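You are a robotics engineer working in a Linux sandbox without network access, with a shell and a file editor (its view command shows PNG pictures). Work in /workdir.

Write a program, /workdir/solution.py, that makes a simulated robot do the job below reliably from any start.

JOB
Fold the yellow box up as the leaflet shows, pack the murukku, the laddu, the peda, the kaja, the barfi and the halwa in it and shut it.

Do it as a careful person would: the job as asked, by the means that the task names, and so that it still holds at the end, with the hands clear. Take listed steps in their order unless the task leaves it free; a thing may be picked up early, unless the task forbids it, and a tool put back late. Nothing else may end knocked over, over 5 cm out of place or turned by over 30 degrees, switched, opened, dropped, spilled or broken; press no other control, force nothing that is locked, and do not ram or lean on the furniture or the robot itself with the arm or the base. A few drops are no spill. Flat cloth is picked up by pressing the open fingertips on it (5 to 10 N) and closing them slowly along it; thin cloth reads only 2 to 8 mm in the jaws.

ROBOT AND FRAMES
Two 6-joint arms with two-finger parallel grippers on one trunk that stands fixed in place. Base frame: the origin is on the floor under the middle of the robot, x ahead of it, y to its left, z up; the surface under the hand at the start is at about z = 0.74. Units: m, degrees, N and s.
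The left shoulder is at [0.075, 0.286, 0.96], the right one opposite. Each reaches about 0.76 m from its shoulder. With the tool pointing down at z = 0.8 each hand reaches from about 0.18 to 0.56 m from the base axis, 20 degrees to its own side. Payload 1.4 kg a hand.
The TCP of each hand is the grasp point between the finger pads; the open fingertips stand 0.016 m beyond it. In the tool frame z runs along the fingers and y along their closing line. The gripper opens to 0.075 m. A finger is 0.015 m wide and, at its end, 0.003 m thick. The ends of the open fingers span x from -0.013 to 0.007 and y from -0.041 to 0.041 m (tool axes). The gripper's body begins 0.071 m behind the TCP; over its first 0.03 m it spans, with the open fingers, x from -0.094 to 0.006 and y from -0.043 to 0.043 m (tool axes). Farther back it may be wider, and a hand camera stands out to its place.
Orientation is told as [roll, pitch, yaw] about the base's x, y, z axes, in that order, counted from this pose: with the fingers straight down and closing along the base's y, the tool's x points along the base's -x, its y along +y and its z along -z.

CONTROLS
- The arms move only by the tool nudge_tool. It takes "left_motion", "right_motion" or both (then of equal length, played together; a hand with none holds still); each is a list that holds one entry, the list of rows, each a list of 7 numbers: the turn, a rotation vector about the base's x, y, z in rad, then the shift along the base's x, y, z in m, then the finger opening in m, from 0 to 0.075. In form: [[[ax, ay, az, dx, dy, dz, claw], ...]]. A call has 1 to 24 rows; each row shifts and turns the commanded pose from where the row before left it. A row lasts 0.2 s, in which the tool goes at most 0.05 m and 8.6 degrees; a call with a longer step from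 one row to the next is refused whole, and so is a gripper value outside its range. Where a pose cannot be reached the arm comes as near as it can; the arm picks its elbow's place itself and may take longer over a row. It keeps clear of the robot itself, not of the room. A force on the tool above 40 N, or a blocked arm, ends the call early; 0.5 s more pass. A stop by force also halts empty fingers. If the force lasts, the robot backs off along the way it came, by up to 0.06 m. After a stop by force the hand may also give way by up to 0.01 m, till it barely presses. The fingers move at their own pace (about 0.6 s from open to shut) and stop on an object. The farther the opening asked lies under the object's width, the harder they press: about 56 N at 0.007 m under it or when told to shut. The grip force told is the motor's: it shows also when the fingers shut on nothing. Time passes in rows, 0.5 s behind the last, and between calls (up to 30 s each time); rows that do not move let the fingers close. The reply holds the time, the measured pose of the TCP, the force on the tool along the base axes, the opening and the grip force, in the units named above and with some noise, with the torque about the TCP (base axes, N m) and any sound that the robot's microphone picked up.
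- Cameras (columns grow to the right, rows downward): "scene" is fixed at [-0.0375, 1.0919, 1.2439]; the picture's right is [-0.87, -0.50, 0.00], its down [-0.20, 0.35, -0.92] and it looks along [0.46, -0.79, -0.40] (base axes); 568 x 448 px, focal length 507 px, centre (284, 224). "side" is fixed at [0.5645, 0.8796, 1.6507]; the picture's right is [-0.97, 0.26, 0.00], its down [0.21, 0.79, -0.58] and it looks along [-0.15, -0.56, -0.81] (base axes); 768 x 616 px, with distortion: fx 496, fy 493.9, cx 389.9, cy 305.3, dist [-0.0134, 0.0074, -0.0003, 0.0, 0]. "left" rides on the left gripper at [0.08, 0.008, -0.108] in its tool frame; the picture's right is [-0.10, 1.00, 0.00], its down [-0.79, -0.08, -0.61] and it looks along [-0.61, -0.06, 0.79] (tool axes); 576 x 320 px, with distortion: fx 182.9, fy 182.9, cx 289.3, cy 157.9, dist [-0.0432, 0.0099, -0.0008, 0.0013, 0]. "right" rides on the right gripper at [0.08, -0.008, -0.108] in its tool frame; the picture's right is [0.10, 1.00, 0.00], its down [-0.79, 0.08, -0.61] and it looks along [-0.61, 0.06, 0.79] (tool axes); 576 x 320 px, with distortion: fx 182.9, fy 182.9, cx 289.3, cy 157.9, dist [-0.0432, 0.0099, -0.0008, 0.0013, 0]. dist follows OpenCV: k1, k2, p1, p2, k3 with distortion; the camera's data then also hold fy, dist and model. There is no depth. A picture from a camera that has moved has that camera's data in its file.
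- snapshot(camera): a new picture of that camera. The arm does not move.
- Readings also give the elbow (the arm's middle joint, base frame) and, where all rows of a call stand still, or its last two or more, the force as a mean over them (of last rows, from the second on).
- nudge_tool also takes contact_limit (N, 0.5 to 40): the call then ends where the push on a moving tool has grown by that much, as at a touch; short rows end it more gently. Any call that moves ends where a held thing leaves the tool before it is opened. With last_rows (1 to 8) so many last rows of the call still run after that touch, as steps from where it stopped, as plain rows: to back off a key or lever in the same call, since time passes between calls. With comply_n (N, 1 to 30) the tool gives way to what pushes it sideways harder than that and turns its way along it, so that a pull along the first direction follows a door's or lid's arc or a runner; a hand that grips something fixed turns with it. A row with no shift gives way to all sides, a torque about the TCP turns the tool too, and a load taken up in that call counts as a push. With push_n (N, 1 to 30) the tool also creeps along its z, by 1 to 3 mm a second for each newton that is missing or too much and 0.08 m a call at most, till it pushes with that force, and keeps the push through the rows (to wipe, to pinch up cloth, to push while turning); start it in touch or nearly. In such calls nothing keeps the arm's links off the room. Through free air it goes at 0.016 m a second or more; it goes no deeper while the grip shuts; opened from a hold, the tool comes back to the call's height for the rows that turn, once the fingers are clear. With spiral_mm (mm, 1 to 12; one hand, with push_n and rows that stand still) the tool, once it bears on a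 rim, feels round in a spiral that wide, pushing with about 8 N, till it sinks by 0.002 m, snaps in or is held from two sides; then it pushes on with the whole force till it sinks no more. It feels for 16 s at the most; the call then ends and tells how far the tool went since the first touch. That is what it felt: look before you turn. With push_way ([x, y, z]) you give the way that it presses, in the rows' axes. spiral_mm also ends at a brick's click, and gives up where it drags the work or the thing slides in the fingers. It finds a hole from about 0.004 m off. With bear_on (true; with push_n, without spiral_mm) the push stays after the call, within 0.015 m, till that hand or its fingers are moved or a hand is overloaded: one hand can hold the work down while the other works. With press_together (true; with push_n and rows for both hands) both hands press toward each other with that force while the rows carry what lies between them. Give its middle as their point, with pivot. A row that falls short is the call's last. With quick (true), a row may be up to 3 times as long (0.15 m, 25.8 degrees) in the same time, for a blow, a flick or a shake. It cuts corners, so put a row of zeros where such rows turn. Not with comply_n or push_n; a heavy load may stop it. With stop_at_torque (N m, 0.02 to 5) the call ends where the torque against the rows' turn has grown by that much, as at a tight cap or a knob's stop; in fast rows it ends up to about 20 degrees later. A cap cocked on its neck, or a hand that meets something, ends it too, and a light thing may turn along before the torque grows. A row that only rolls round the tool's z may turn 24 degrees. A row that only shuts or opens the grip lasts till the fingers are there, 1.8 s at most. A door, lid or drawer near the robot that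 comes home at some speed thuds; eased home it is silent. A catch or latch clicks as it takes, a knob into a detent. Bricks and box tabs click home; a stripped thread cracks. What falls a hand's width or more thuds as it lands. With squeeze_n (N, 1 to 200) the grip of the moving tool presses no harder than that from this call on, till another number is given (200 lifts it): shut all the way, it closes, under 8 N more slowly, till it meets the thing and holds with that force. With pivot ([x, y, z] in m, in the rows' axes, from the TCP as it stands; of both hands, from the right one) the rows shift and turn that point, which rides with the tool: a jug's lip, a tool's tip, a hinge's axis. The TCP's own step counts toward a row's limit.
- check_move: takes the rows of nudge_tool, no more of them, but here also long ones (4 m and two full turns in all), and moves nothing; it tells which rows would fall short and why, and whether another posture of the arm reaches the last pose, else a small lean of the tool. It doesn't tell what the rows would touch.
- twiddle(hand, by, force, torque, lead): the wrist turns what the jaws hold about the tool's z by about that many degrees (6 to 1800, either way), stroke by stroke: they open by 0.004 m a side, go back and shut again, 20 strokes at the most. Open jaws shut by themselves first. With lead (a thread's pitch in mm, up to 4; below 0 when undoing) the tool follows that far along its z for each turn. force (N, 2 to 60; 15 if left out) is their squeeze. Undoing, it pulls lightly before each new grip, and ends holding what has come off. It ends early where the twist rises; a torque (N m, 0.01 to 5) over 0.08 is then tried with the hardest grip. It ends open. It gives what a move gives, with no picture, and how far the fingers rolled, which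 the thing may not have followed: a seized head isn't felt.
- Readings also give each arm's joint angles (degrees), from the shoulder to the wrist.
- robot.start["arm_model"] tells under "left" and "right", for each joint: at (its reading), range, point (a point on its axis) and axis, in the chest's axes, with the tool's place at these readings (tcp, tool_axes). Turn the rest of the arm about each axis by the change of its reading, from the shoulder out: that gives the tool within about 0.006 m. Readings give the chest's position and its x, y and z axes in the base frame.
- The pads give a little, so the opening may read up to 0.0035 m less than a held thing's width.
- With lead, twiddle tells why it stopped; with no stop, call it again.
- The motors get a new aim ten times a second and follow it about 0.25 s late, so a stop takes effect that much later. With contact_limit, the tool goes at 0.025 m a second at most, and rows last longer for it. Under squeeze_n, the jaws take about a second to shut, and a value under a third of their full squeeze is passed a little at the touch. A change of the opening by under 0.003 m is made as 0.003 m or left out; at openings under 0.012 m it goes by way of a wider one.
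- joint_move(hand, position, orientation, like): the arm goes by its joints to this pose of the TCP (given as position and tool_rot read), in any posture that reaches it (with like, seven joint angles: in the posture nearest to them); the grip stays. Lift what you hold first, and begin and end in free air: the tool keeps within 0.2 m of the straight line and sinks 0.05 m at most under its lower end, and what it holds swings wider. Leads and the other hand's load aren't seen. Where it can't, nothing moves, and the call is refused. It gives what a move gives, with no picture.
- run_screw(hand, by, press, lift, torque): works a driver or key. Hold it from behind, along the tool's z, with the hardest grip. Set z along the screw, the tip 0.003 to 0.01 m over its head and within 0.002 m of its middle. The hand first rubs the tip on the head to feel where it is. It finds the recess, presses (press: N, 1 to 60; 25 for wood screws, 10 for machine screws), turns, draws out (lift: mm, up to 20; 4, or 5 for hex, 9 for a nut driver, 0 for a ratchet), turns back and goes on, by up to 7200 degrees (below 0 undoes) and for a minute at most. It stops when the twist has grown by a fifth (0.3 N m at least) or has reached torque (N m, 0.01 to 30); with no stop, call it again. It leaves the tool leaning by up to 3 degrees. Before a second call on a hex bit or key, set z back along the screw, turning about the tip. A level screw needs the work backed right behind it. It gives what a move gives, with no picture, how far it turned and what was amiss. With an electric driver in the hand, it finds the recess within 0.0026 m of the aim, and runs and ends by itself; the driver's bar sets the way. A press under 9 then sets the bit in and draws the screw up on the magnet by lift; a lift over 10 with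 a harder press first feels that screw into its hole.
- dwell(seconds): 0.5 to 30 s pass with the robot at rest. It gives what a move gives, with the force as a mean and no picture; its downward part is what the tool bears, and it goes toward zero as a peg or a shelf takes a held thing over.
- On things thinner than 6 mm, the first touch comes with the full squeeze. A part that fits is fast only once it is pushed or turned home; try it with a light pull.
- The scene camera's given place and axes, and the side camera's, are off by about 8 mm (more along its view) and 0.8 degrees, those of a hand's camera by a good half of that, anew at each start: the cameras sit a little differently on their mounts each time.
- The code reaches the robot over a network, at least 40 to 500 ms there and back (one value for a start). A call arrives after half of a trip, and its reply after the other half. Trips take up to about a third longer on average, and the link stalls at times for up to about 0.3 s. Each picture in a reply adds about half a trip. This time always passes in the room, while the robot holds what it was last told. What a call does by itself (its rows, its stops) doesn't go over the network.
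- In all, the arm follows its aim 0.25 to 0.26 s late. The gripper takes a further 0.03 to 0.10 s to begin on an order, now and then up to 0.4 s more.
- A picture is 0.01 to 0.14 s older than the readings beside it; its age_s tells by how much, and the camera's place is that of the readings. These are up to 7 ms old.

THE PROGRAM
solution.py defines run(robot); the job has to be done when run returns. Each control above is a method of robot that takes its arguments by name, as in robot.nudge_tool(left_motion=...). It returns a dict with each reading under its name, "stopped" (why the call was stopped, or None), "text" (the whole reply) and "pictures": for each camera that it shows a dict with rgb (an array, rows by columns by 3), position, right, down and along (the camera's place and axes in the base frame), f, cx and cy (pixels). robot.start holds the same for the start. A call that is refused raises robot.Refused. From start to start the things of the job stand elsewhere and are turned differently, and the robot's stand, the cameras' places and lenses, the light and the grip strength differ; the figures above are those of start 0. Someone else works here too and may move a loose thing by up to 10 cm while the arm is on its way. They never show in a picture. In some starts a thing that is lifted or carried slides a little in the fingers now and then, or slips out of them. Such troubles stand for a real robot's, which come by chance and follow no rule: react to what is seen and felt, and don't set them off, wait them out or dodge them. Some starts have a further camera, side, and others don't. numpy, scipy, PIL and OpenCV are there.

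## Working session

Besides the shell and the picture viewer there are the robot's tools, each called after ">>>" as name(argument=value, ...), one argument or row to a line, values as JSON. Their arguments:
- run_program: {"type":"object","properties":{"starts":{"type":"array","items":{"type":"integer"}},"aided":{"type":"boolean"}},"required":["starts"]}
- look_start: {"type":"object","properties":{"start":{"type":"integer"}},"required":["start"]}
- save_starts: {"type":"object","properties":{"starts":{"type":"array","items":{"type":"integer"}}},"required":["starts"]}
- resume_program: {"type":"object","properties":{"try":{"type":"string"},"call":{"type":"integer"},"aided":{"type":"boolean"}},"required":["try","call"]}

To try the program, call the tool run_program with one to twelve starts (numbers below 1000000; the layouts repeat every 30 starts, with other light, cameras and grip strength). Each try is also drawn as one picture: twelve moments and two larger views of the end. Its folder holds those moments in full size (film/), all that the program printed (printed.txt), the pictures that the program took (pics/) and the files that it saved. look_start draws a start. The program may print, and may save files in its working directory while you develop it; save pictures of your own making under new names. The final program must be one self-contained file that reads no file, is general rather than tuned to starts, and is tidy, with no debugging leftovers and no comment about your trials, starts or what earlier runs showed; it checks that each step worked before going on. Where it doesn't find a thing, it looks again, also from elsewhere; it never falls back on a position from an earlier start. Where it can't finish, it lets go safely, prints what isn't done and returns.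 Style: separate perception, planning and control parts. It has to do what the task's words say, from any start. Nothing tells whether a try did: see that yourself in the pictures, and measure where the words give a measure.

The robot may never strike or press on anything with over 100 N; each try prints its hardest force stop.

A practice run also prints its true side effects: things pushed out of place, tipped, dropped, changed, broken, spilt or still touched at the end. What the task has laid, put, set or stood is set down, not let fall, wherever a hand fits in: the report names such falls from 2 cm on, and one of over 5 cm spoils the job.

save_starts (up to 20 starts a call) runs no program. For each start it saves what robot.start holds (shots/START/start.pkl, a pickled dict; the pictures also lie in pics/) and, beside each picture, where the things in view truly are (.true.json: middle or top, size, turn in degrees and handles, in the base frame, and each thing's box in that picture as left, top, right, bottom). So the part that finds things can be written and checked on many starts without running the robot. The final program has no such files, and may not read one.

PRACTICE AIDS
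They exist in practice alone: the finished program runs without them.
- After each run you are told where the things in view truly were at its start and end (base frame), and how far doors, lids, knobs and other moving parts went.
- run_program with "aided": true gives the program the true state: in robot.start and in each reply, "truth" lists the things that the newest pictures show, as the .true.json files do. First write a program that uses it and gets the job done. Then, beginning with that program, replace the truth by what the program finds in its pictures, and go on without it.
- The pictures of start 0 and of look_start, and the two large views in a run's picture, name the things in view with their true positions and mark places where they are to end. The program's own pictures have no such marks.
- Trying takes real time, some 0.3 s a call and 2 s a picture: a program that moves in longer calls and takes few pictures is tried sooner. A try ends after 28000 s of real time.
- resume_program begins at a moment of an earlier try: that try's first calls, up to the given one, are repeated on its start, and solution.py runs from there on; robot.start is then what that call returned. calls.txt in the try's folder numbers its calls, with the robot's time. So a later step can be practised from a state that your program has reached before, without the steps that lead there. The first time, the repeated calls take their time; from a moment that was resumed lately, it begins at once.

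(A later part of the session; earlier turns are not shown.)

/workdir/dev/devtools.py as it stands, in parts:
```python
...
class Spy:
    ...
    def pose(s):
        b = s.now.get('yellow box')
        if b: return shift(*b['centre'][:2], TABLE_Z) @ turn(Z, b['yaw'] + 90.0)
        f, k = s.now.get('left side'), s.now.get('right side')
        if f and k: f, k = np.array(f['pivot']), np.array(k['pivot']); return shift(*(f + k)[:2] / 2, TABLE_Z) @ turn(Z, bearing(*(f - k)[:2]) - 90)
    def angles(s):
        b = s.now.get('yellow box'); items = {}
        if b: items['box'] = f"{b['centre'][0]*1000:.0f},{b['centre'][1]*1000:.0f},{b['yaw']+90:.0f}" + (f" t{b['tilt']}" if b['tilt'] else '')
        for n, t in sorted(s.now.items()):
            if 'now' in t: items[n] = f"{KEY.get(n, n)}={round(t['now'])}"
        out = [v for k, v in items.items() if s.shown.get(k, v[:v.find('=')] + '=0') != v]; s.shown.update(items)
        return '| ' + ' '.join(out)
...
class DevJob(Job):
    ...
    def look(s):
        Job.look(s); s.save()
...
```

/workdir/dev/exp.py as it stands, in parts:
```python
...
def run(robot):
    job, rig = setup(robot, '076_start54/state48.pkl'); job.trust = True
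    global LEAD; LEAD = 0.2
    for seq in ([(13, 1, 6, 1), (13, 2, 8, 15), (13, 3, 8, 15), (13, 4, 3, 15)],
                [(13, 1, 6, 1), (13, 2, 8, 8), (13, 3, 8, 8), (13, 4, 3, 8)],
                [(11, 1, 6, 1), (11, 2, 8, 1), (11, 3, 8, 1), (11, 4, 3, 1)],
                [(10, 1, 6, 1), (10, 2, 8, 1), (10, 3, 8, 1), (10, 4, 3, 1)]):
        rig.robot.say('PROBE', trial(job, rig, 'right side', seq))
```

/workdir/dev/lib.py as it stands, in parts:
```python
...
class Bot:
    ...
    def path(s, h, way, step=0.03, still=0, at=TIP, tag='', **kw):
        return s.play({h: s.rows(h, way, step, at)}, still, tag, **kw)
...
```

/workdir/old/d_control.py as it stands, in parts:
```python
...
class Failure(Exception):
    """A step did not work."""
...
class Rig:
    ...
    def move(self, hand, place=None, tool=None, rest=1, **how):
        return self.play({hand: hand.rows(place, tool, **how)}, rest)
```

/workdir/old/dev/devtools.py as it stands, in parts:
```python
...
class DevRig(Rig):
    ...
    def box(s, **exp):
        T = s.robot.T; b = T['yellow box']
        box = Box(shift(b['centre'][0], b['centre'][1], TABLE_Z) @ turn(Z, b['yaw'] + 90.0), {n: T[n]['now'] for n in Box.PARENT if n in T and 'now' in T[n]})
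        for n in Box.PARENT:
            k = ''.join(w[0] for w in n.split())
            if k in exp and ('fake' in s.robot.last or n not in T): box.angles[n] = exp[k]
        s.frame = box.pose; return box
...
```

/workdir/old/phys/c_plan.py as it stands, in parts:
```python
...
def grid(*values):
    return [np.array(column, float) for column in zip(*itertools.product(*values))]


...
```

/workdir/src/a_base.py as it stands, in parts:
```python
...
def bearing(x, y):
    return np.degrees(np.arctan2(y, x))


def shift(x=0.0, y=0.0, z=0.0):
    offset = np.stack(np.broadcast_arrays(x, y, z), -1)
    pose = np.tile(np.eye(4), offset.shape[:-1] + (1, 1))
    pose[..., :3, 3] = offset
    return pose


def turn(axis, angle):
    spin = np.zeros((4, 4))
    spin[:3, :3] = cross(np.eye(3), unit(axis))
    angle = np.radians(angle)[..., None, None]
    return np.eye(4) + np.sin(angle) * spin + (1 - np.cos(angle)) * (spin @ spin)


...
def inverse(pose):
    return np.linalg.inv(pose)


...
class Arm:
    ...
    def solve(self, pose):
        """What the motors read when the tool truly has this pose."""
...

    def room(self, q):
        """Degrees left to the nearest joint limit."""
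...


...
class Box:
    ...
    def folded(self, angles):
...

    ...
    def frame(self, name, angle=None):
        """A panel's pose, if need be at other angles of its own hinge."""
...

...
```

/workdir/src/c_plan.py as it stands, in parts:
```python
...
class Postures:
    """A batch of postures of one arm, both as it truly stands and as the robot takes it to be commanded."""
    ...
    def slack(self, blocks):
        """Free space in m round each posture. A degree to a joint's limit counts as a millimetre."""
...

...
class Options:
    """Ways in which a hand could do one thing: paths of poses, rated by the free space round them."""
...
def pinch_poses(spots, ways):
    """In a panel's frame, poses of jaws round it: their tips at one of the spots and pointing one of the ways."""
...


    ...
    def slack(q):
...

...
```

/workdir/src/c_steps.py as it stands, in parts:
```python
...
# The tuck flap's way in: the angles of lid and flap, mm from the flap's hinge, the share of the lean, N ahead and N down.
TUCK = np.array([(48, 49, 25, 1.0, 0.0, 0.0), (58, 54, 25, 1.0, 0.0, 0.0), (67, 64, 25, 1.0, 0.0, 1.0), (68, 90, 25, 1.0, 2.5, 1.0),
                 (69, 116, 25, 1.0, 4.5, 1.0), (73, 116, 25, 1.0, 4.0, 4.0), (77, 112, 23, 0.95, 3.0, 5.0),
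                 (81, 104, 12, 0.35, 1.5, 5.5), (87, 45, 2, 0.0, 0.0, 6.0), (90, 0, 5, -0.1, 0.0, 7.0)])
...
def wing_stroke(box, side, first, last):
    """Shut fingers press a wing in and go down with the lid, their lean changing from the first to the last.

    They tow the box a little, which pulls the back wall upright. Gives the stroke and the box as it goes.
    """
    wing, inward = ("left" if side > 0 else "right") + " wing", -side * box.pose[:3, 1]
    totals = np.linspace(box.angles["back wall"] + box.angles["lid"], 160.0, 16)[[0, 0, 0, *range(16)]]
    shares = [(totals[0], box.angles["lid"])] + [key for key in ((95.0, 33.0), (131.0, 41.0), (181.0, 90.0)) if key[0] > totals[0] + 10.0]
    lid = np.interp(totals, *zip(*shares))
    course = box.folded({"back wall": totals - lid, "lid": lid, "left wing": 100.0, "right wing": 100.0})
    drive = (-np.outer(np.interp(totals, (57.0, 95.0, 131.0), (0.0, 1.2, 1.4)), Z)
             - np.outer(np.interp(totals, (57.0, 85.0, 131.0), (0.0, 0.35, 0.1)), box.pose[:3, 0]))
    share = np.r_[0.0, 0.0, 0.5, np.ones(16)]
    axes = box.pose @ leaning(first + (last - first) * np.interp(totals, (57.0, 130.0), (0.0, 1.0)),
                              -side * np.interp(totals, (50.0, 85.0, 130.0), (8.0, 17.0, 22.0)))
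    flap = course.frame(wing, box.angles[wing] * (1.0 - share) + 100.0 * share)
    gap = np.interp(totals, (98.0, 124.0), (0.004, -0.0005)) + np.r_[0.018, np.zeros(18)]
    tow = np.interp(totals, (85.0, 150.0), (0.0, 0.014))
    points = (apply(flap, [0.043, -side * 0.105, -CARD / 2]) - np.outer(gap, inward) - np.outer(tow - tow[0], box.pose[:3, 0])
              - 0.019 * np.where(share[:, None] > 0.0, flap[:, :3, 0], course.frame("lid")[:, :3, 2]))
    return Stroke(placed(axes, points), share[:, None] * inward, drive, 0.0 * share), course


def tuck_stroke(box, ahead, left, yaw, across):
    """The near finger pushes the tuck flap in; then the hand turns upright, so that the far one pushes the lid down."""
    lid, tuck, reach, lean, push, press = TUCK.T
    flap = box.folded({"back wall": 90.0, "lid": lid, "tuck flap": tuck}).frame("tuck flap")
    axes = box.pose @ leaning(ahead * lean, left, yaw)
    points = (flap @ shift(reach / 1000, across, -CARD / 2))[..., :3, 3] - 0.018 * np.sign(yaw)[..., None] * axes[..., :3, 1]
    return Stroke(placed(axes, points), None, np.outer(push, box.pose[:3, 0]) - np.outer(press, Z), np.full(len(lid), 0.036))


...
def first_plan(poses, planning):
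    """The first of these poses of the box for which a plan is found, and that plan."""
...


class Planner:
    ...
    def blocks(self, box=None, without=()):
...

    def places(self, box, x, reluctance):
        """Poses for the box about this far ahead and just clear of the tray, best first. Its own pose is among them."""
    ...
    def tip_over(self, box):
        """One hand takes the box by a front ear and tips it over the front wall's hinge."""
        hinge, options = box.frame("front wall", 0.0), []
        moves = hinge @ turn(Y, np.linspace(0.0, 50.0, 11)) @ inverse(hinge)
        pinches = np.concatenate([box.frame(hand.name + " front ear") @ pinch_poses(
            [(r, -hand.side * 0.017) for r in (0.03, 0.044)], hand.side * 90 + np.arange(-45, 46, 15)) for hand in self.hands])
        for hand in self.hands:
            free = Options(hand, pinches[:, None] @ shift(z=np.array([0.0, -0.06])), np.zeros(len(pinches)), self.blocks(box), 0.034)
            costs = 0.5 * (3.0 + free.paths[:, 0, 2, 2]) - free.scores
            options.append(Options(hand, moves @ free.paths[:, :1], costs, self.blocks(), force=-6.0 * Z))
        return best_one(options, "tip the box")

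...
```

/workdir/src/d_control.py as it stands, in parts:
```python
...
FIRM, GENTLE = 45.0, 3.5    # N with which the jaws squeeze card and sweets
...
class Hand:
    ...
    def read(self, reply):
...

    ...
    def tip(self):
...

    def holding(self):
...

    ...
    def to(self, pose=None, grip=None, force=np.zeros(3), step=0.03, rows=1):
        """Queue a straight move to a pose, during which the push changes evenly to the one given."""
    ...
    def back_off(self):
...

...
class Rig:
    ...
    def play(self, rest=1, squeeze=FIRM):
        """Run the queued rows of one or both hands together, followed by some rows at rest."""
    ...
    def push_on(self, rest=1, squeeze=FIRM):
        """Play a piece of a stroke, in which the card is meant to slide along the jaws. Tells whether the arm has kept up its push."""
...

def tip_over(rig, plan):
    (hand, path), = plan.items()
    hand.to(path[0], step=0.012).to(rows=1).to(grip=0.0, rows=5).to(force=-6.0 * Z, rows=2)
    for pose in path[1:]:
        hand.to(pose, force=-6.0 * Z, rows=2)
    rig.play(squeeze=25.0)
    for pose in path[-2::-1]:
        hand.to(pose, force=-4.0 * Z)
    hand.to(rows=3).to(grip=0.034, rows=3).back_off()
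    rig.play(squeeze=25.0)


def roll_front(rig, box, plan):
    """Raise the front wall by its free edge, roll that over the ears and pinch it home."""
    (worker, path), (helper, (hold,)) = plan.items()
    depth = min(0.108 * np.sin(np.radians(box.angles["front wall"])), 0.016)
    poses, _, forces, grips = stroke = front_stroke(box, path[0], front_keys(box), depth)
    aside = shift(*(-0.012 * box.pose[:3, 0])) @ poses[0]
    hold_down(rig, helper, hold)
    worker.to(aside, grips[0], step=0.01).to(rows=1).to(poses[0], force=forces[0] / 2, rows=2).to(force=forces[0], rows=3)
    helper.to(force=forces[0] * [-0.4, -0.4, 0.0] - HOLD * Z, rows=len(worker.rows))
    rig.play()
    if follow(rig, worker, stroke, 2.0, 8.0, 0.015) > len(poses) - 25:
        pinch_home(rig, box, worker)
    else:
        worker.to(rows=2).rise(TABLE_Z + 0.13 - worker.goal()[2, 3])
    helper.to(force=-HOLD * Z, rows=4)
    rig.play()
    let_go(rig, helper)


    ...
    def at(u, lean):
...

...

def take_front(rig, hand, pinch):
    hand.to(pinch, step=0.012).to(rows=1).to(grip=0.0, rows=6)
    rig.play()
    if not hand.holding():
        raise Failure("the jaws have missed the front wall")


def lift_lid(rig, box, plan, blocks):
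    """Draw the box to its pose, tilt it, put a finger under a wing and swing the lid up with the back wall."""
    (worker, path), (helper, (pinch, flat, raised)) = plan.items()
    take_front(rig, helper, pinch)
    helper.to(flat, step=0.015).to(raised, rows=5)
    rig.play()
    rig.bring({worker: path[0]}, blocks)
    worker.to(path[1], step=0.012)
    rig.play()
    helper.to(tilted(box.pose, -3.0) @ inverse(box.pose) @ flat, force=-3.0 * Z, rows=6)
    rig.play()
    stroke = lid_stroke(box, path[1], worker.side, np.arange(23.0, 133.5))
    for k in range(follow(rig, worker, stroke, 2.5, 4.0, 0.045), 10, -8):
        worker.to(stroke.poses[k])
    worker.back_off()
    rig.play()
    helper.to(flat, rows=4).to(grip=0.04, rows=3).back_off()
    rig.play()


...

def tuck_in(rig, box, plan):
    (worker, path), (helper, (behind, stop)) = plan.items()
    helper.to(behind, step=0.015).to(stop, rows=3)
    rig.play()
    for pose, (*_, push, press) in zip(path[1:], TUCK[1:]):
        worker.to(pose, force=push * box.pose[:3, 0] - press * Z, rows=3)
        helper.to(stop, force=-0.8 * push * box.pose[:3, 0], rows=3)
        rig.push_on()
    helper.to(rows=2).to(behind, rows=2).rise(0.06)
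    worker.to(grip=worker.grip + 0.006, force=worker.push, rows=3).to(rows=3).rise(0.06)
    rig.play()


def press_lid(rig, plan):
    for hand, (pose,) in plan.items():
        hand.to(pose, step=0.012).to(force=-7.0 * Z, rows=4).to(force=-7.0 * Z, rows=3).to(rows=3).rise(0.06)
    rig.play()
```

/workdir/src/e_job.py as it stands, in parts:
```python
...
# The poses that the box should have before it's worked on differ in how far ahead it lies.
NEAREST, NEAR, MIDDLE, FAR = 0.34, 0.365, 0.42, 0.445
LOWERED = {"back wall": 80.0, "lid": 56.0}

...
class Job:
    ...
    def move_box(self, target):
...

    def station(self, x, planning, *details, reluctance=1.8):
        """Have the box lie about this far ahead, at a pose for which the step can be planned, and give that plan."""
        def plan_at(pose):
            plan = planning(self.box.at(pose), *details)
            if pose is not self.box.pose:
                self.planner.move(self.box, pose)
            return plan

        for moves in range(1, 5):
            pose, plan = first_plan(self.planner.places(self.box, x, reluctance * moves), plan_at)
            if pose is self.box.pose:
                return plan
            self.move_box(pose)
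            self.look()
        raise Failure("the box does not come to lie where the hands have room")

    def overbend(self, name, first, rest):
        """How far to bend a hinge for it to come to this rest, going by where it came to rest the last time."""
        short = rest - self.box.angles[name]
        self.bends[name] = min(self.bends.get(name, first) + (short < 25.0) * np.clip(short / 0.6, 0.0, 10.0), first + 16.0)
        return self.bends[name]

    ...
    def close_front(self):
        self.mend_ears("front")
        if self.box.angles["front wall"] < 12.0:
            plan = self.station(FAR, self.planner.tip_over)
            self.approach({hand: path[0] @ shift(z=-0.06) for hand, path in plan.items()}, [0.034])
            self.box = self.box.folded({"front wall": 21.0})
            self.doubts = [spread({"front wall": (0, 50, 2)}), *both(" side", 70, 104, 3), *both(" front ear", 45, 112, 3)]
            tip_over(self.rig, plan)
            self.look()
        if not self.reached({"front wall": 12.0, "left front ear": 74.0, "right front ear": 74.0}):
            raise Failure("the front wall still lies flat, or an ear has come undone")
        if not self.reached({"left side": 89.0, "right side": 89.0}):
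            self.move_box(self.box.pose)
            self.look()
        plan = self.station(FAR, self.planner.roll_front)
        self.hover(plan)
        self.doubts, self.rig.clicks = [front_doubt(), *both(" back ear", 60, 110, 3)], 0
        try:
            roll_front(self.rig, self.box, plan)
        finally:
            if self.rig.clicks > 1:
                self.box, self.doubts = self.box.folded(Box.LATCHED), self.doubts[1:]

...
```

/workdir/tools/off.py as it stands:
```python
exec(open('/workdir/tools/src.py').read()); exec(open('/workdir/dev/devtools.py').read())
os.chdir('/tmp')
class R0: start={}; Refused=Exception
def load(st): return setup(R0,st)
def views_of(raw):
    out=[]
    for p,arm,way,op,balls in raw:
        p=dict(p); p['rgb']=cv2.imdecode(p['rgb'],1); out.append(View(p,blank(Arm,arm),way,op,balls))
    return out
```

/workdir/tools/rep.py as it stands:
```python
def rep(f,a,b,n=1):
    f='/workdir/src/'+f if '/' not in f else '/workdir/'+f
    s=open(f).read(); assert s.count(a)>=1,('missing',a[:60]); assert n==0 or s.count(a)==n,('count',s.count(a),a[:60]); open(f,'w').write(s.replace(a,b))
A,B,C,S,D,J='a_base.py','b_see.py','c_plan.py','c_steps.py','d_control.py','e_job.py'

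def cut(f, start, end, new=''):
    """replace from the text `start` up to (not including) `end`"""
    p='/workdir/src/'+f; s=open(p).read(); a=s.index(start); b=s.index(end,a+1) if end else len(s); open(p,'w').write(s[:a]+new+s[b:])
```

```bash
cd /workdir && cat > /tmp/t2.py <<'P'
exec(open('/workdir/tools/off.py').read())
import time,glob,re
def states():
    for d in sorted(glob.glob('/workdir/runs/07[06]_start*')+glob.glob('/workdir/runs/067_start*')):
        t=open(d+'/log.txt').read()
        m=re.search(r'#(\d+) DONE fold the left back ear',t)
        if m and os.path.exists(f'{d}/state{m[1]}.pkl'): yield f'{d[14:]}/state{m[1]}.pkl'
def rate(P,b,rs,ts,ways,ang):
    hinge=b.frame('front wall',0.0); moves = hinge @ turn(Y, np.linspace(0.0, ang, 4)) @ inverse(hinge)
    spots=[(r,t) for r in rs for t in ts]
    pinches = np.concatenate([b.frame(hand.name + " front ear") @ pinch_poses([(r, -hand.side * t) for r,t in spots], hand.side * 90 + ways) for hand in P.hands])
    lab=[(h.name[0],*spots[int(s)],w,f) for h in P.hands for s,w,f in zip(*grid(range(len(spots)),ways,(0,180)))]
    best=(-9,)
    for hand in P.hands:
        paths=np.concatenate([pinches[:,None]@shift(z=np.array([-0.06,-0.03,-0.015])),moves@pinches[:,None]],1)
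        q=hand.arm.solve(paths); ok=np.flatnonzero(hand.arm.room(q).min(1)>3)
        if not len(ok): continue
        a=Postures(hand.arm,q[ok,3:],0.0,-6*Z).slack(P.blocks()).min(1); f=Postures(hand.arm,q[ok,:4],0.034).slack(P.blocks(b)).min(1)
        s=np.minimum(a,f); k=s.argmax()
        if s[k]>best[0]: best=(s[k],hand.name[0],int(a[k]*1000),int(f[k]*1000),lab[ok[k]])
    return best
for st in list(states())[::2]+['076_start50/state287.pkl']:
    try: job,rig=load(st)
    except Exception as e: print(st,e); continue
    P=job.planner; box=job.box
    pose=P.places(box,FAR,0)[0]; b=box.at(pose)
    o=rate(P,b,(0.03,0.044),(0.017,),np.arange(-45,46,15.),50); n=rate(P,b,(0.026,0.034,0.042,0.05),(0.017,0.024),np.arange(-37.5,38,7.5),50)
    m=rate(P,box.at(shift(0.015)@pose),(0.026,0.034,0.042,0.05),(0.017,0.024),np.arange(-37.5,38,7.5),50)
    print(st[:11],int(pose[0,3]*1000),int(pose[1,3]*1000),round(bearing(*pose[:2,0])),'old',*o[1:4],'| new',*n[1:4],*n[4],'| +15',*m[1:4],*m[4])
P
python3 /tmp/t2.py 2>&1 | cut -c1-200; sed -n 48,71p src/c_plan.py
```

```text
067_start10 445 240 0 old l 0 3 | new l 3 3 l 0.05 0.024 -15.0 180.0 | +15 l 11 12 l 0.026 0.017 37.5 0.0
067_start14 445 20 0 old l -1 0 | new r -2 0 r 0.042 0.024 15.0 0.0 | +15 r 4 3 r 0.05 0.024 15.0 0.0
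067_start16 445 88 0 old l 4 -2 | new r 0 -2 r 0.034 0.024 15.0 0.0 | +15 l 8 11 l 0.026 0.017 37.5 0.0
067_start18 445 224 0 old l -4 -5 | new l 1 0 l 0.05 0.017 37.5 0.0 | +15 l 6 6 l 0.05 0.024 37.5 0.0
067_start4/ 445 176 0 old l 5 -4 | new l 1 1 r 0.05 0.024 15.0 0.0 | +15 l 11 8 l 0.026 0.017 37.5 0.0
067_start8/ 445 32 0 old l 1 1 | new l 1 -3 l 0.034 0.024 -30.0 180.0 | +15 l 4 10 l 0.026 0.017 37.5 0.0
070_start19 445 180 0 old l 2 0 | new l 3 7 r 0.026 0.017 -37.5 180.0 | +15 r 9 11 r 0.05 0.017 37.5 180.0
070_start21 445 80 0 old r 0 0 | new r 6 9 r 0.042 0.017 37.5 180.0 | +15 r 10 10 r 0.05 0.024 37.5 180.0
070_start23 445 28 0 old l 18 6 | new l 8 12 l 0.05 0.017 22.5 0.0 | +15 l 16 12 l 0.026 0.024 22.5 0.0
070_start26 445 80 0 old l 17 11 | new l 17 12 l 0.026 0.017 30.0 0.0 | +15 l 16 12 l 0.026 0.024 22.5 0.0
070_start28 445 184 0 old l 3 -3 | new l -1 0 r 0.042 0.024 15.0 0.0 | +15 l 10 7 l 0.026 0.017 37.5 0.0
070_start4/ 445 180 0 old l 4 5 | new l 11 8 l 0.026 0.024 22.5 0.0 | +15 l 16 12 l 0.026 0.017 15.0 0.0
076_start33 445 212 0 old r 6 4 | new l 1 3 r 0.05 0.024 15.0 0.0 | +15 r 11 12 r 0.05 0.017 37.5 180.0
076_start37 445 188 0 old l 0 6 | new l 10 5 l 0.026 0.024 37.5 0.0 | +15 l 9 11 l 0.026 0.024 30.0 0.0
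076_start40 445 248 0 old l 3 -1 | new l 1 3 l 0.05 0.024 -15.0 180.0 | +15 l 10 10 l 0.026 0.024 37.5 0.0
076_start50 445 248 0 old l 10 -2 | new l 4 3 r 0.05 0.024 15.0 0.0 | +15 l 5 9 l 0.026 0.024 37.5 0.0
076_start56 445 84 0 old l 13 11 | new l 14 12 l 0.026 0.017 30.0 0.0 | +15 l 16 12 l 0.026 0.017 22.5 0.0
076_start50 445 248 0 old r 0 1 | new l 2 6 l 0.026 0.024 30.0 0.0 | +15 l 8 12 l 0.026 0.017 22.5 0.0
                   (-11, 4, -22, 6), (-18, 5, -30, 6), (-25, 5, -37, 6), (-32, 6, -43, 6), (-40, 6, -50, 7), (-49, 6, -58, 7),
                   (-60, 8, -68, 9), (-73, 6, -73, 7), (-84, 4, -76, 6)]) / 1000
PALM = np.array([(x, y, -97, 14) for x in (-76, -44, -10) for y in (-29, 0, 29)]
                + [(-44, 0, z, 31) for z in (-125, -155, -185, -215)]
                + [(-82, 0, -118, 16), (10, 0, -132, 9), (35, 0, -132, 9), (60, 0, -132, 9), (88, 0, -134, 20)]) / 1000


def gripper_balls(opening):
    finger = FINGER + np.multiply.outer(opening, [[0.0, 0.5, 0.0, 0.0]])
    return np.concatenate([finger, finger * [1, -1, 1, 1], np.broadcast_to(PALM, finger.shape[:-2] + PALM.shape)], -2)


def arm_balls(arm, q, opening, mount=np.eye(4)):
    """Balls that cover a hand and its arm."""
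    pose, _, points, links = arm.chain(q)
    gripper = gripper_balls(np.broadcast_to(opening, q.shape[:-1]))
    parts = np.linspace(0.0, 1.0, 6)[:, None]
    centres = [apply(pose, gripper[..., :3]), apply(links[..., 3, :, :], arm.points[4] + [[0, 0, 0.026], [-0.04, 0, 0.026]]),
               points[..., 3:4, :] * (1 - parts) + points[..., 2:3, :] * parts,
               points[..., 2:3, :] * (1 - parts) + points[..., 1:2, :] * parts]
    centres = apply(mount, np.concatenate(centres, -2))
    radii = np.r_[FINGER[:, 3], FINGER[:, 3], PALM[:, 3], 0.037, 0.03, [0.04] * 6, [0.044] * 6]
    return np.concatenate([centres, np.broadcast_to(radii[:, None], centres.shape[:-1] + (1,))], -1)
```

```bash
cd /workdir && python3 - <<'P'
exec(open('/workdir/tools/rep.py').read())
rep(S,'''        pinches = np.concatenate([box.frame(hand.name + " front ear") @ pinch_poses(
            [(r, -hand.side * 0.017) for r in (0.03, 0.044)], hand.side * 90 + np.arange(-45, 46, 15)) for hand in self.hands])
        for hand in self.hands:
            free = Options(hand, pinches[:, None] @ shift(z=np.array([0.0, -0.06])), np.zeros(len(pinches)), self.blocks(box), 0.034)
''','''        pinches = np.concatenate([box.frame(hand.name + " front ear") @ pinch_poses(
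            [(r, -hand.side * t) for r in (0.026, 0.037, 0.048) for t in (0.017, 0.024)], hand.side * 90 + np.arange(-37.5, 38.0, 7.5))
            for hand in self.hands])
        for hand in self.hands:
            free = Options(hand, pinches[:, None] @ shift(z=np.linspace(0.0, -0.06, 4)), np.zeros(len(pinches)), self.blocks(box), 0.034)
''')
P
cat > /tmp/t3.py <<'P'
exec(open('/workdir/tools/off.py').read())
import time,glob,re
N=[]
def note(*a): N.append(' '.join(map(str,a[1:])))
def states():
    for d in sorted(glob.glob('/workdir/runs/07[06]_start*')+glob.glob('/workdir/runs/067_start*')):
        t=open(d+'/log.txt').read()
        m=re.search(r'#(\d+) DONE fold the left back ear',t)
        if m and os.path.exists(f'{d}/state{m[1]}.pkl'): yield f'{d[14:]}/state{m[1]}.pkl'
for st in list(states())[::2]+['076_start50/state287.pkl']:
    job,rig=load(st)
    P=job.planner; box=job.box.folded({'left side':91.,'right side':91.}); out=[]
    for x in (0.445,0.455,0.465,0.475):
        pose=P.places(box,x,-9)[0]; b=box.at(pose)
        for f,bb in ((P.tip_over,b),(P.roll_front,b.folded({'front wall':21.}))):
            N.clear()
            try: f(bb); out.append(re.sub(r'[lr]\d+:|gap| \d+ (?=-?\d\.)','',N[-1]))
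            except Failure: out.append('--')
        out.append('|')
    print(st[4:11],int(pose[1,3]*1000),*out)
P
python3 /tmp/t3.py 2>&1 | cut -c1-200
```

```text
Traceback (most recent call last):
  File "/tmp/t3.py", line 17, in <module>
    try: f(bb); out.append(re.sub(r'[lr]\d+:|gap| \d+ (?=-?\d\.)','',N[-1]))
                                                                     ~^^^^
IndexError: list index out of range
```

```bash
cd /workdir && sed -i 's/^    job,rig=load(st)$/    job,rig=load(st); note=lambda *a: N.append(" ".join(map(str,a[1:])))/' /tmp/t3.py && python3 /tmp/t3.py 2>&1 | cut -c1-200
```

```text
start10 240 l0.23 0.92 0.41  30 | l0.6 0.98 0.16  37 | l0.82 -- | l0.87 -- |
start14 20 l-0.75 0.80 0.62  15 | l0.13 0.95 0.61  15 | l0.5 0.95 0.60  16 | l0.83 0.95 0.41  27 |
start16 88 l0.19 0.75 0.67  25 | l0.45 0.95 0.68  26 | l0.77 0.95 0.68  26 | l0.89 0.95 0.66  20 |
start18 224 l-0.28 0.82 0.41  18 | l0.23 0.95 0.35  17 | l0.69 -- | l0.86 -- |
start4/ 176 l0.24 0.70 0.78  40 | l0.6 0.95 0.55  30 | l0.84 0.87 0.55  30 | l0.89 0.90 0.55  30 |
start8/ 32 l-0.24 0.67 0.66  15 | l0.39 0.95 0.55  22 | l0.66 0.95 0.55  22 | l0.89 0.95 0.55  22 |
start19 180 l0.29 0.66 0.75  42 | l0.45 0.95 0.55  30 | l0.76 0.95 0.55  16 | l0.89 0.95 0.55  17 |
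start21 80 l-0.16 0.17 0.55  28 | r0.56 0.80 0.55  28 | r0.81 0.95 0.55  28 | r0.85 0.95 0.55  26 |
start23 28 l0.82 0.56 0.80  16 | l0.86 0.95 0.55  21 | l0.91 0.95 0.55  21 | l0.91 0.95 0.55  22 |
start26 80 l0.88 0.77 0.41  23 | l0.89 0.95 0.55  17 | l0.91 0.95 0.55  18 | l0.91 0.95 0.55  19 |
start28 184 l0.13 0.66 0.56  30 | l0.33 0.95 0.55  15 | l0.68 0.95 0.55  16 | l0.86 0.95 0.17  28 |
start4/ 180 l0.61 0.85 0.72  21 | l0.85 0.88 0.61  29 | l0.89 0.91 0.55  31 | l0.91 0.94 0.55  30 |
start33 212 l0.1 0.54 0.55  35 | l0.52 0.97 0.47  35 | l0.76 0.98 0.41  28 | l0.88 0.98 0.30  27 |
start37 188 l0.4 0.71 0.68  31 | l0.51 0.91 0.55  32 | l0.77 0.94 0.48  32 | l0.89 0.96 0.41  25 |
start40 248 l0.18 0.93 0.16  36 | l0.58 -- | l0.8 -- | l0.84 -- |
start50 248 l-0.0 0.90 0.17  39 | l0.46 0.98 0.13  39 | l0.69 -- | l0.83 -- |
start56 84 l0.65 0.77 0.41  21 | l0.89 0.95 0.41  22 | l0.91 0.95 0.55  16 | l0.91 0.95 0.55  17 |
start50 248 l-0.05 0.90 0.16  38 | l0.43 0.98 0.13  39 | l0.66 -- | l0.83 -- |
```

```bash
cd /workdir && python3 - <<'P'
exec(open('/workdir/tools/rep.py').read())
rep(J,'NEAREST, NEAR, MIDDLE, FAR = 0.34, 0.365, 0.42, 0.445','NEAREST, NEAR, MIDDLE, FAR, FARTHEST = 0.34, 0.365, 0.42, 0.45, 0.468')
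cut(J,'    def station(self','    def overbend(','''    def choose_place(self, poses, planning, *details):
        """The first of these poses that the box can be brought to and for which the step can be planned, and that plan."""
        def plan_at(pose):
            plan = planning(self.box.at(pose), *details)
            if pose is not self.box.pose:
                self.planner.move(self.box, pose)
            return plan

        return first_plan(poses, plan_at)

    def station(self, x, planning, *details, reluctance=1.8):
        """Have the box lie about this far ahead, at a pose for which the step can be planned, and give that plan."""
        tried = []
        for moves in range(1, 7):
            poses = [pose for pose in self.planner.places(self.box, x, reluctance * moves)
                     if pose is self.box.pose or not any(np.allclose(pose, other, atol=0.006) for other in tried)]
            pose, plan = self.choose_place(poses, planning, *details)
            if pose is self.box.pose:
                return plan
            self.move_box(pose)
            self.look()
            tried += [pose] * np.allclose(pose[:2, 3], self.box.pose[:2, 3], atol=0.012)
        raise Failure("the box does not come to lie where the hands have room")

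''')
rep(J,'plan = self.station(FAR, self.planner.tip_over)','plan = self.station(FARTHEST, self.planner.tip_over, reluctance=1.0)')
rep(J,'            self.move_box(self.box.pose)\n','            self.move_box(self.choose_place(self.planner.places(self.box, FAR, -20.0), self.planner.roll_front)[0])\n')
cut(D,'def tip_over(rig, plan):','def roll_front(','''def take_card(rig, hand, pinch, squeeze=FIRM):
    hand.to(pinch, step=0.012).to(rows=1).to(grip=0.0, rows=6)
    rig.play(squeeze=squeeze)
    if not hand.holding():
        raise Failure("the jaws have missed the card")


def tip_over(rig, plan):
    (hand, path), = plan.items()
    take_card(rig, hand, path[0], 25.0)
    for pose in path:
        hand.to(pose, force=-6.0 * Z, rows=2)
    rig.play(squeeze=25.0)
    for pose in path[-2::-1]:
        hand.to(pose, force=-4.0 * Z)
    hand.to(rows=3).to(grip=0.034, rows=3).back_off()
    rig.play(squeeze=25.0)


''')
cut(D,'def take_front(rig, hand, pinch):','def lift_lid(','')
P
grep -n "take_front" src/*.py tools/*.py; sed -n 56,104p src/d_control.py; sed -n 133,219p src/d_control.py
```

```text
src/d_control.py:424:    take_front(rig, helper, pinch)
src/d_control.py:450:    take_front(rig, helper, pinch)
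        """While the fingertips stand on something, at this pose's height, correct the height of the arm but not of its camera."""
        before = np.median(self.touches)
        self.touches += [np.clip(before + self.tip()[2] - pose[2, 3], -0.006, 0.006)] * 2
        self.arm.errors = self.arm.errors - (np.median(self.touches) - before) * np.isin(np.arange(17), (8, 13))
        note('touch', self.name[0], round(self.touches[-1] * 1000, 1), 'tilt', round(np.degrees(np.arccos(-pose[2, 2]))))  # DEV

    def tip(self):
        return self.pose()[:3, 3]

    def holding(self):
        return self.grip == 0.0 and self.opening > 0.002

    def goal(self):
        return self.arm.pose(self.aim)

    def postures(self):
        return Postures(self.arm, self.aim, self.grip, self.push)

    def add_row(self, q, push):
        """Queue the row that takes the joints to q while the fingertips push with that force."""
        push = push * LEAD / max(LEAD, norm((self.arm.pose(q + self.arm.give(q, push)) - self.arm.pose(q))[:3, 3]))
        self.way = np.clip(self.way + (q - self.aim + 0.2 * self.arm.give(q, push - self.push)) / 0.06, -1.0, 1.0)
        self.run = np.where(self.run * self.way >= np.abs(self.run), self.run, 0.0) + q - self.aim
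        self.command = np.clip(q + self.arm.drag_terms(q, self.way, push) @ self.arm.drag + self.arm.give(q, push),
                               self.arm.limits[:, 0] + 1.2, self.arm.limits[:, 1] - 1.2)
        tcp = self.arm.chain(self.command)[0] @ shift(z=-TIP)
        self.rows.append([*np.radians(turn_between(self.sent, tcp)), *(tcp - self.sent)[:3, 3], self.grip])
        self.aim, self.sent, self.push = q, tcp, push

    def to(self, pose=None, grip=None, force=np.zeros(3), step=0.03, rows=1):
        """Queue a straight move to a pose, during which the push changes evenly to the one given."""
        poses = between(self.goal(), self.goal() if pose is None else pose, step)
        path = np.vstack([self.aim, self.aim if pose is None else self.arm.solve(poses)]).clip(*self.arm.limits.T)
        before, opening, count = self.push, self.grip, max(rows, len(poses))
        for part in np.arange(1, count + 1) / count:
            if grip is not None:
                self.grip = float(grip if pose is None else opening * (1.0 - part) + grip * part)
            q = np.array([np.interp(part, np.linspace(0.0, 1.0, len(path)), angles) for angles in path.T])
            self.add_row(q, before + (force - before) * part)
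        return self

    def rise(self, height):
        return self.to(shift(z=height) @ self.goal(), step=0.015)

    def back_off(self):
        return self.to(self.goal() @ shift(z=-0.06), step=0.015)

    def parked(self):
        return shift(0.29, 0.38 * self.side, 0.95) @ leaning(15.0, 0.0, 20.0 * self.side)
    def play(self, rest=1, squeeze=FIRM):
        """Run the queued rows of one or both hands together, followed by some rows at rest."""
        moving = [hand for hand in self.hands if hand.rows]
        count = max(len(hand.rows) for hand in moving) + rest
        table = np.array([hand.rows + [[0.0] * 6 + [hand.grip]] * (count - len(hand.rows)) for hand in moving])
        splits = np.ceil(np.maximum(norm(table[..., :3]) / 0.148, norm(table[..., 3:6]) / 0.049).max(0) + 1e-9)
        table[..., :6] /= splits[:, None]
        table = np.repeat(table, splits.astype(int), axis=1)
        for first in range(0, table.shape[1], 24):
            motions = {hand.name + "_motion": [part[first:first + 24].tolist()] for hand, part in zip(moving, table)}
            reply = self.robot.nudge_tool(**motions, squeeze_n=squeeze)
            self.clicks += str(reply.get("heard")).count("click")
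            if reply.get("heard"): note('heard', reply["heard"])  # DEV
            for hand in self.hands:
                hand.rows = []
                hand.read(reply)
            short = "".join(reply[key] for key in reply if "out of reach" in key)
            if reply["stopped"] or short:
                self.recover(dict(zip(moving, table[:, first:])), reply["stopped"], short)
                if not reply["stopped"] or "left the tool" in reply["stopped"]:
                    raise Hitch(reply["stopped"] or short)
                raise (Blocked if "blocked" in reply["stopped"] else Failure)(reply["stopped"])

    def push_on(self, rest=1, squeeze=FIRM):
        """Play a piece of a stroke, in which the card is meant to slide along the jaws. Tells whether the arm has kept up its push."""
        wanted = {hand: (hand.goal(), hand.push) for hand in self.hands}
        for again in (False, True):
            for hand, (goal, push) in wanted.items() if again else ():
                hand.to(goal, force=push, rows=3)
            try:
                self.play(rest, squeeze)
                return True
            except Blocked:
                return False
            except Hitch:
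                pass
        return True

    def recover(self, rows, stopped, short):
        """A stop makes the measured poses the commanded ones; a row that falls short leaves the later ones unplayed."""
        settled, last = self.robot.dwell(seconds=1.0), max(map(int, re.findall(r"row (\d+)", short)), default=24)
        for hand in self.hands:
            sent = hand.sent
            hand.read(settled)
            hand.restart()
            if not stopped:
                for row in rows.get(hand, [])[last:][::-1]:
                    sent = placed(turn_by(-np.degrees(row[:3])) @ sent, sent[:3, 3] - row[3:6])
                hand.sent = sent

    def anchor(self, hand):
        """Rows are steps from the commanded pose, so after a stop that pose has to be set anew."""
        orientation = Rotation.from_matrix((hand.sent @ DOWN)[:3, :3]).as_euler("xyz", degrees=True)
        with contextlib.suppress(self.robot.Refused):
            reply = self.robot.joint_move(hand=hand.name, position=hand.sent[:3, 3].tolist(), orientation=orientation.tolist(), like=hand.joints)
            note('anchor', hand.name, reply['text'][:100].replace('\n', ' '))  # DEV
            hand.read(reply)
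            hand.adrift = bool(reply["stopped"])

    def bring(self, goals, blocks, squeeze=FIRM):
        """Take the hands through free air to their poses."""
        for hand in self.hands:
            if hand.adrift:
                self.anchor(hand)
        for ways in plan_moves(self.hands, goals, blocks):
            for hand, way in ways.items():
                hand.swing(way).to(rows=1 if abs(hand.grip - hand.opening) < 0.005 else max(1, 5 - len(hand.rows)))
            self.play(0, squeeze)
            for hand in ways:
                hand.learn_drag()

    def retreat(self):
        """Stop pushing, let go and draw the hands back from the work, and apart if they are in each other's way."""
        for hand in self.hands:
            hand.to(hand.pose(), rows=2)
            if hand.opening > 0.001:
                hand.to(grip=np.clip(hand.opening + 0.02, 0.055, WIDE), rows=4)
        with contextlib.suppress(Failure):
            self.play()
        waiting = [hand for hand in self.hands if hand.tip()[2] < TABLE_Z + 0.2]
        for apart, hand in itertools.product((0.0, 0.02, 0.04), self.hands):
            if hand in waiting:
                with contextlib.suppress(Failure):
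                    hand.to(shift(0.0, apart * hand.side, apart) @ hand.goal() @ shift(z=apart - 0.06), step=0.015)
                    self.play()
                    waiting.remove(hand)
```

```bash
cd /workdir && sed -i 's/take_front(/take_card(/' src/d_control.py && python3 - <<'P'
exec(open('/workdir/tools/rep.py').read())
rep(S,'box.angles["lid"], 160.0, 16)','box.angles["lid"], 156.0, 16)')
rep(S,'''(67, 64, 25, 1.0, 0.0, 1.0), (68, 90, 25, 1.0, 2.5, 1.0),
                 (69, 116, 25, 1.0, 4.5, 1.0),''','''(66, 64, 25, 1.0, 0.0, 1.0), (67, 90, 25, 1.0, 2.5, 1.0),
                 (68.5, 116, 25, 1.0, 4.5, 1.0),''')
rep(S,'''    lid, tuck, reach, lean, push, press = TUCK.T
''','''    lid, tuck, reach, lean, push, press = TUCK.T
    high, low = max(58.0 - box.angles["lid"], 0.0), np.clip(box.angles["lid"] - 67.0, 0.0, 10.0)
    lid = lid + np.r_[-high, low * np.array([0.5, 1.0, 0.7, 0.3]), np.zeros(5)]
''')
rep(J,'"lid": 56.0}','"lid": 52.0}')
cut(D,'def tuck_in(rig, box, plan):','    helper.to(rows=2).to(behind','''def tuck_in(rig, box, plan):
    (worker, path), (helper, (behind, stop)) = plan.items()
    ahead = box.pose[:3, 0]

    def gets_to(pose, push, press):
        worker.to(pose, force=push * ahead - press * Z, rows=3)
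        helper.to(stop, force=-0.8 * push * ahead, rows=3)
        rig.push_on()
        return ahead @ ((pose - stop)[:3, 3] - worker.tip() + helper.tip()) < 0.007

    helper.to(behind, step=0.015).to(stop, rows=3)
    rig.play()
    for pose, (*_, push, press) in zip(path[1:], TUCK[1:]):
        if not gets_to(pose, push, press) and push == TUCK[:, 4].max():
            if not any(gets_to(shift(z=0.005 * more) @ pose, push + more, 0.0) for more in (1.0, 2.0, 3.0)):
                raise Failure("the tuck flap has caught on the front wall")
''')
P
cat dev/devtools.py | sed -n 1,200p | cut -c1-220
```

```text
import pickle, sys, time, os, traceback
np.set_printoptions(precision=1, suppress=True, linewidth=220, legacy='1.25')
KEY = {n: ''.join(w[0] for w in n.split()) for n in Box.PANELS}
def fmt(v, d=0): return ','.join(f'{x:.{d}f}'.replace('-0', '0') if abs(x) < .5 and d == 0 else f'{x:.{d}f}' for x in v)
def xyw(P): return np.array([P[0, 3] * 1000, P[1, 3] * 1000, bearing(*P[:2, 0])])
class Spy:
    """wraps the robot: remembers truth, logs"""
    def __init__(s, robot):
        s.r = robot; s.start = robot.start; s.Refused = robot.Refused; s.T = {}; s.now = {}; s.n = 0; s.note(robot.start); s.out = open('log.txt', 'w'); s.last = robot.start; s.shown = {}; s.t0 = time.time()
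    def note(s, r, keep=False):
        if 'truth' in r: s.now = (s.now if keep else {}) | {t['name'].replace('yellow box ', '').replace('lid wing', 'wing').replace('lid flap', 'tuck flap'): t for t in r['truth']}; s.T.update(s.now)
    def say(s, *a): print(*a, file=s.out, flush=True)
    def __getattr__(s, name):
        def call(**kw):
            r = getattr(s.r, name)(**kw); s.n += 1; s.note(r, name == 'snapshot')
            if 't' in r: s.last = r
            if name != 'snapshot': pickle.dump((s.n, name, kw, {k: v for k, v in r.items() if k not in ('pictures', 'truth')}), open('raw.pkl', 'ab'))
            return r
        return call
    def pose(s):
        b = s.now.get('yellow box')
        if b: return shift(*b['centre'][:2], TABLE_Z) @ turn(Z, b['yaw'] + 90.0)
        f, k = s.now.get('left side'), s.now.get('right side')
        if f and k: f, k = np.array(f['pivot']), np.array(k['pivot']); return shift(*(f + k)[:2] / 2, TABLE_Z) @ turn(Z, bearing(*(f - k)[:2]) - 90)
    def angles(s):
        b = s.now.get('yellow box'); items = {}
        if b: items['box'] = f"{b['centre'][0]*1000:.0f},{b['centre'][1]*1000:.0f},{b['yaw']+90:.0f}" + (f" t{b['tilt']}" if b['tilt'] else '')
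        for n, t in sorted(s.now.items()):
            if 'now' in t: items[n] = f"{KEY.get(n, n)}={round(t['now'])}"
        out = [v for k, v in items.items() if s.shown.get(k, v[:v.find('=')] + '=0') != v]; s.shown.update(items)
        return '| ' + ' '.join(out)
class DevRig(Rig):
    tag = ''; job = None; verbose = False
    def play(s, rest=1, squeeze=FIRM):
        moving = [h for h in s.hands if h.rows]; tag = s.tag or sys._getframe(1).f_code.co_name; s.tag = ''
        try: Rig.play(s, rest, squeeze)
        except Failure as e: s.robot.say(f'#{s.robot.n} STOP {tag}', str(e)[:200], s.robot.angles()); raise
        I = inverse(s.job.frame); txt = ''
        for h in moving:
            a, b = I @ h.goal(), I @ h.pose()
            txt += f" {h.name[0]} {fmt(a[:3,3]*1000)} e {fmt((b-a)[:3,3]*1000)} F {fmt(I[:3,:3]@h.force)}" + (f" g{h.opening*1000:.0f}" if h.opening > .001 else '') + s.lag(h) * s.verbose
        s.robot.say(f"#{s.robot.n} {tag}{txt}", s.robot.angles())
    def lag(s, h):
        m = h.arm.chain(h.q)[0] @ shift(z=-TIP)
        return f" [{h.name[0]} lag {fmt(h.command - h.q, 1)} {norm((h.sent - m)[:3, 3]) * 1000:.0f}mm {norm(turn_between(m, h.sent)):.1f}deg]"
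    def recover(s, rows, stopped, short):
        if stopped and 'blocked' in stopped: s.robot.say('LAG', *[s.lag(h) for h in rows])
        Rig.recover(s, rows, stopped, short)
    def view(s, hand, reply=None):
        reply = reply or s.robot.snapshot(camera=hand.name); v = Rig.view(s, hand, reply); p = dict(reply['pictures'][hand.name]); p['rgb'] = cv2.imencode('.png', p['rgb'])[1]
        v.raw = (p, copy.copy(hand.arm), hand.way, hand.opening, s.other(hand).postures().true); return v
class DevJob(Job):
    gauge = frame = np.eye(4); trust = False
    def dump(s, kind, views, *more):
        pickle.dump(([v.raw for v in views], s.rig.robot.now, s.truth(), s.gauge, *more), open(f'{kind}{s.rig.robot.n:04d}.pkl', 'wb'))
    def truth(s):
        P = s.rig.robot.pose(); now = s.rig.robot.now
        return (None if P is None else s.gauge @ P), {n: now[n]['now'] for n in Box.PANELS if n in now and 'now' in now[n]}
    def take_views(s, targets, wish):
        s.seen = Job.take_views(s, targets, wish); return s.seen
    def survey(s):
        Job.survey(s); spy = s.rig.robot; s.frame = s.box.pose
        if 'yellow box' in spy.T:
            spy.now = dict(spy.T); s.gauge = s.box.pose @ inverse(spy.pose()); t = spy.T.get('pink tray')
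            spy.say('LOOK box', fmt(xyw(s.box.pose)), 'gauge', fmt(xyw(s.box.pose) - xyw(spy.pose()), 1), 'tray', fmt(xyw(s.tray)), t and fmt((s.tray[:2, 3] - apply(s.gauge, t['centre'])[:2]) * 1000))
        s.save()
    def judge(s, views, found):
        spy = s.rig.robot; P, A = s.truth(); s.dump('look', views, (s.box.pose, s.box.angles), s.doubts); wide, due, shown = find_box.log
        txt = f"#{spy.n} LOOK {'wide ' * wide}{shown.sum():.0f}/{due.sum():.0f}"
        if found:
            e = np.zeros(3) if P is None else xyw(inverse(P) @ found.pose); doubted = [n for d in s.doubts for n in d]
            txt += f" {fmt(xyw(found.pose))} e {fmt(e)} " + ' '.join(f"{KEY[n]}={a:.0f}" + (f"({a - A[n]:+.0f})" if n in A else '') for n, a in found.angles.items() if n in doubted or abs(a - A.get(n, a)) > 4 and n not i
            if not s.trust and (norm(e[:2]) > 6 or abs(e[2]) > 3 or any(abs(found.angles[n] - A[n]) > (14 if n in FRONT[1:] or 'wing' in n or 'tuck' in n else 8) for n in A)):
                txt += ' WRONG'; found = Box(found.pose if P is None else P, found.angles | A)
            s.frame = found.pose
        elif not s.trust and P is not None: txt += ' NONE'; found = Box(P, s.box.angles | A); s.frame = P
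        spy.say(txt); return found
    def judge_glance(s, views):
        P, A = s.truth(); s.dump('glance', views, (s.box.pose, s.box.angles))
        s.rig.robot.say(f"#{s.rig.robot.n} {'glance' if s.wary else 'ALARM'}", fmt(box_has_moved.log), '' if P is None else 'true ' + fmt(xyw(inverse(P) @ s.box.pose)))
    def judge_sweets(s, found):
        T = s.rig.robot.now; txt = ''
        if len(found) != 1: s.dump('sweets', s.seen, s.tray, s.sweets())
        for n, (d, p) in found.items():
            txt += f" {n[:3]} {d:.1f}"
            if n in T: txt += f" e {fmt((p[:2, 3] - apply(s.gauge, T[n]['centre'])[:2]) * 1000)}" + ('' if n in ROUND else f",{wrap(bearing(*p[:2, 0]) - T[n]['yaw'], 90 if n == 'barfi' else 180):.0f}")
        s.rig.robot.say(f"#{s.rig.robot.n} SWEETS" + txt)
    def look(s):
        Job.look(s); s.save()
    def attempt(s, act, failures):
        def wrapped():
            try: act()
            except Failure as e: s.rig.robot.say(f'#{s.rig.robot.n} FAIL', str(e)[:120]); raise
        return Job.attempt(s, wrapped, failures)
    def save(s):
        hands = [{k: v for k, v in h.__dict__.items() if k != 'arm'} | {'arm': h.arm.__dict__} for h in s.rig.hands]
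        job = {k: v for k, v in s.__dict__.items() if k not in ('rig', 'planner', 'box', 'seen')}
        pickle.dump((s.rig.robot.n, hands, job, (s.box.pose, s.box.angles), [b.__dict__ for b in s.planner.fixed], s.rig.robot.T), open(f'state{s.rig.robot.n}.pkl', 'wb'))
import copyreg
copyreg.pickle(Arm, lambda a: (dict, (a.__dict__,)))
Arm.__copy__ = lambda a: dict(a.__dict__)
def blank(cls, d): o = cls.__new__(cls); o.__dict__.update(d); return o
def setup(robot, state=None, cls=DevJob):
    global note
    spy = Spy(robot); note = lambda *a: a[0] != 'look' and spy.say('PLAN', *a)
    if not state: rig = DevRig(spy); job = cls(rig)
    else:
        spy.n, hands, fields, box, fixed, T = pickle.load(open('/workdir/runs/' + state, 'rb')); spy.T = T | spy.T
        rig = blank(DevRig, {'robot': spy, 'clicks': 0, 'hands': [blank(Hand, h | {'variety': 0.0, 'arm': blank(Arm, h['arm'])}) for h in hands]})
        job = cls(rig); job.__dict__.update(fields); job.box = Box(*box); job.planner.furnish(job.tray); job.planner.fixed = [blank(Block, b) for b in fixed]
    rig.job = job; return job, rig
def whole(robot, state=None, trust=False, first=0, upto=99, cls=DevJob, most=1500):
    job, rig = setup(robot, state, cls); job.trust = trust; spy = rig.robot
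    for task, act, goal in ([('find', job.survey, None)] * (not state) + job.steps()[first:upto]):
        try: job.achieve(act, goal); spy.say(f"#{spy.n} DONE {task} t={spy.last['t']:.0f} real={time.time() - spy.t0:.0f} cpu={time.process_time():.0f}")
        except Failure as e: spy.say('GAVE UP', task, e); print('GAVE UP', task, e); rig.retreat(); break
        except Exception: spy.say('CRASH', traceback.format_exc()[-700:]); print('CRASH', task); return job
        if spy.n > most: break
    with contextlib.suppress(Failure): rig.bring({h: h.parked() for h in rig.hands}, job.planner.blocks(job.box))
    return job
```

```bash
cd /workdir && cat tools/dry.py | cut -c1-240
```

```text
"""dry run against a perfect fake robot: dry.py start..."""
import sys,os,pickle,glob,time
os.environ['OMP_NUM_THREADS']=os.environ['OPENBLAS_NUM_THREADS']='1'
sys.path.insert(0,'/workdir/tools'); from rect import truth
for f in sorted(glob.glob('/workdir/src/[a-e]_*.py'))+['/workdir/dev/devtools.py']: exec(compile(open(f).read(),f,'exec'))
class Fake:
    Refused=RuntimeError
    def __init__(f,s): f.start=pickle.load(open(f'/workdir/shots/{s}/start.pkl','rb')); f.s=s; f.t=0
    def nudge_tool(f,**kw):
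        f.t+=.5+.2*len((kw.get('left_motion') or kw.get('right_motion'))[0]); return {'stopped':None,'t':f.t,'fake':1,'heard':'click click'*(kw['squeeze_n']==50)}
    def joint_move(f,**kw): return {'stopped':None,'t':f.t,'fake':1,'text':''}
    dwell=joint_move
_read=Hand.read
def rd(h,r):
    if 'fake' in r: h.q=h.aim; h.opening=max(h.grip,getattr(h,'thing',0))
    else: _read(h,r)
Hand.read=rd; Hand.learn_drag=lambda h:None; Hand.pose=Hand.goal
DevRig.view=lambda s,h,r=None:None
_pick,_put=pick,put
def pick(rig,h,p): h.thing=.035; _pick(rig,h,p)
def put(rig,h,p): _put(rig,h,p); h.thing=0
find_sweets=lambda v,b,t,known:{n:(1,p) for n,p in known.items()}
class DryJob(DevJob):
    def survey(s):
        T=truth(s.rig.robot.r.s); b=T['yellow box']; box=Box(shift(*b['centre'][:2],.74)@turn(Z,b['yaw']+90))
        S=[n for n in SWEETS if n in T]; t=T.get('pink tray'); G={n:((k//2-1)*.085,.045-.09*(k%2)) for k,n in enumerate(SWEETS)}
        tray=shift(*t['centre'][:2],.74)@turn(Z,wrap(t['yaw']+90,180)) if t else shift(*np.mean([np.array(T[n]['centre'][:2])-G[n] for n in S],0),.74)
        s.loose={n:shift(*T[n]['centre'][:2],TRAY_Z)@turn(Z,T[n].get('yaw',90)) if n in T else tray@shift(*G[n],.004)@turn(Z,90) for n in SWEETS}
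        g=globals(); g['find_blank']=lambda v,b:(box,1.); g['find_tray']=lambda v:tray; g['find_leaflet']=lambda v,b:(tray[0,3]+.04,tray[1,3]+.52)
        g['find_box']=lambda v,b,d:(b,1.0); g['box_has_moved']=lambda v,b:False; Job.survey(s)
    def judge(s,v,f): s.frame=f.pose; s.rig.robot.say('LOOK',fmt(xyw(f.pose))); return f
    judge_glance=judge_sweets=lambda s,v:None
    save=lambda s:None
if __name__=='__main__':
    for s in map(int,sys.argv[1:]):
        os.makedirs(f'/tmp/dry/{s}',exist_ok=True); os.chdir(f'/tmp/dry/{s}'); t=time.time(); F=Fake(s); job=whole(F,cls=DryJob,upto=int(os.environ.get('U',99))); L=open('log.txt').read().splitlines()
        print(s,'calls',job.rig.robot.n,'t',round(F.t),'cpu',round(time.time()-t),' '.join(dict.fromkeys(l[5:] for l in L if l.startswith('LOOK'))),flush=True)
```

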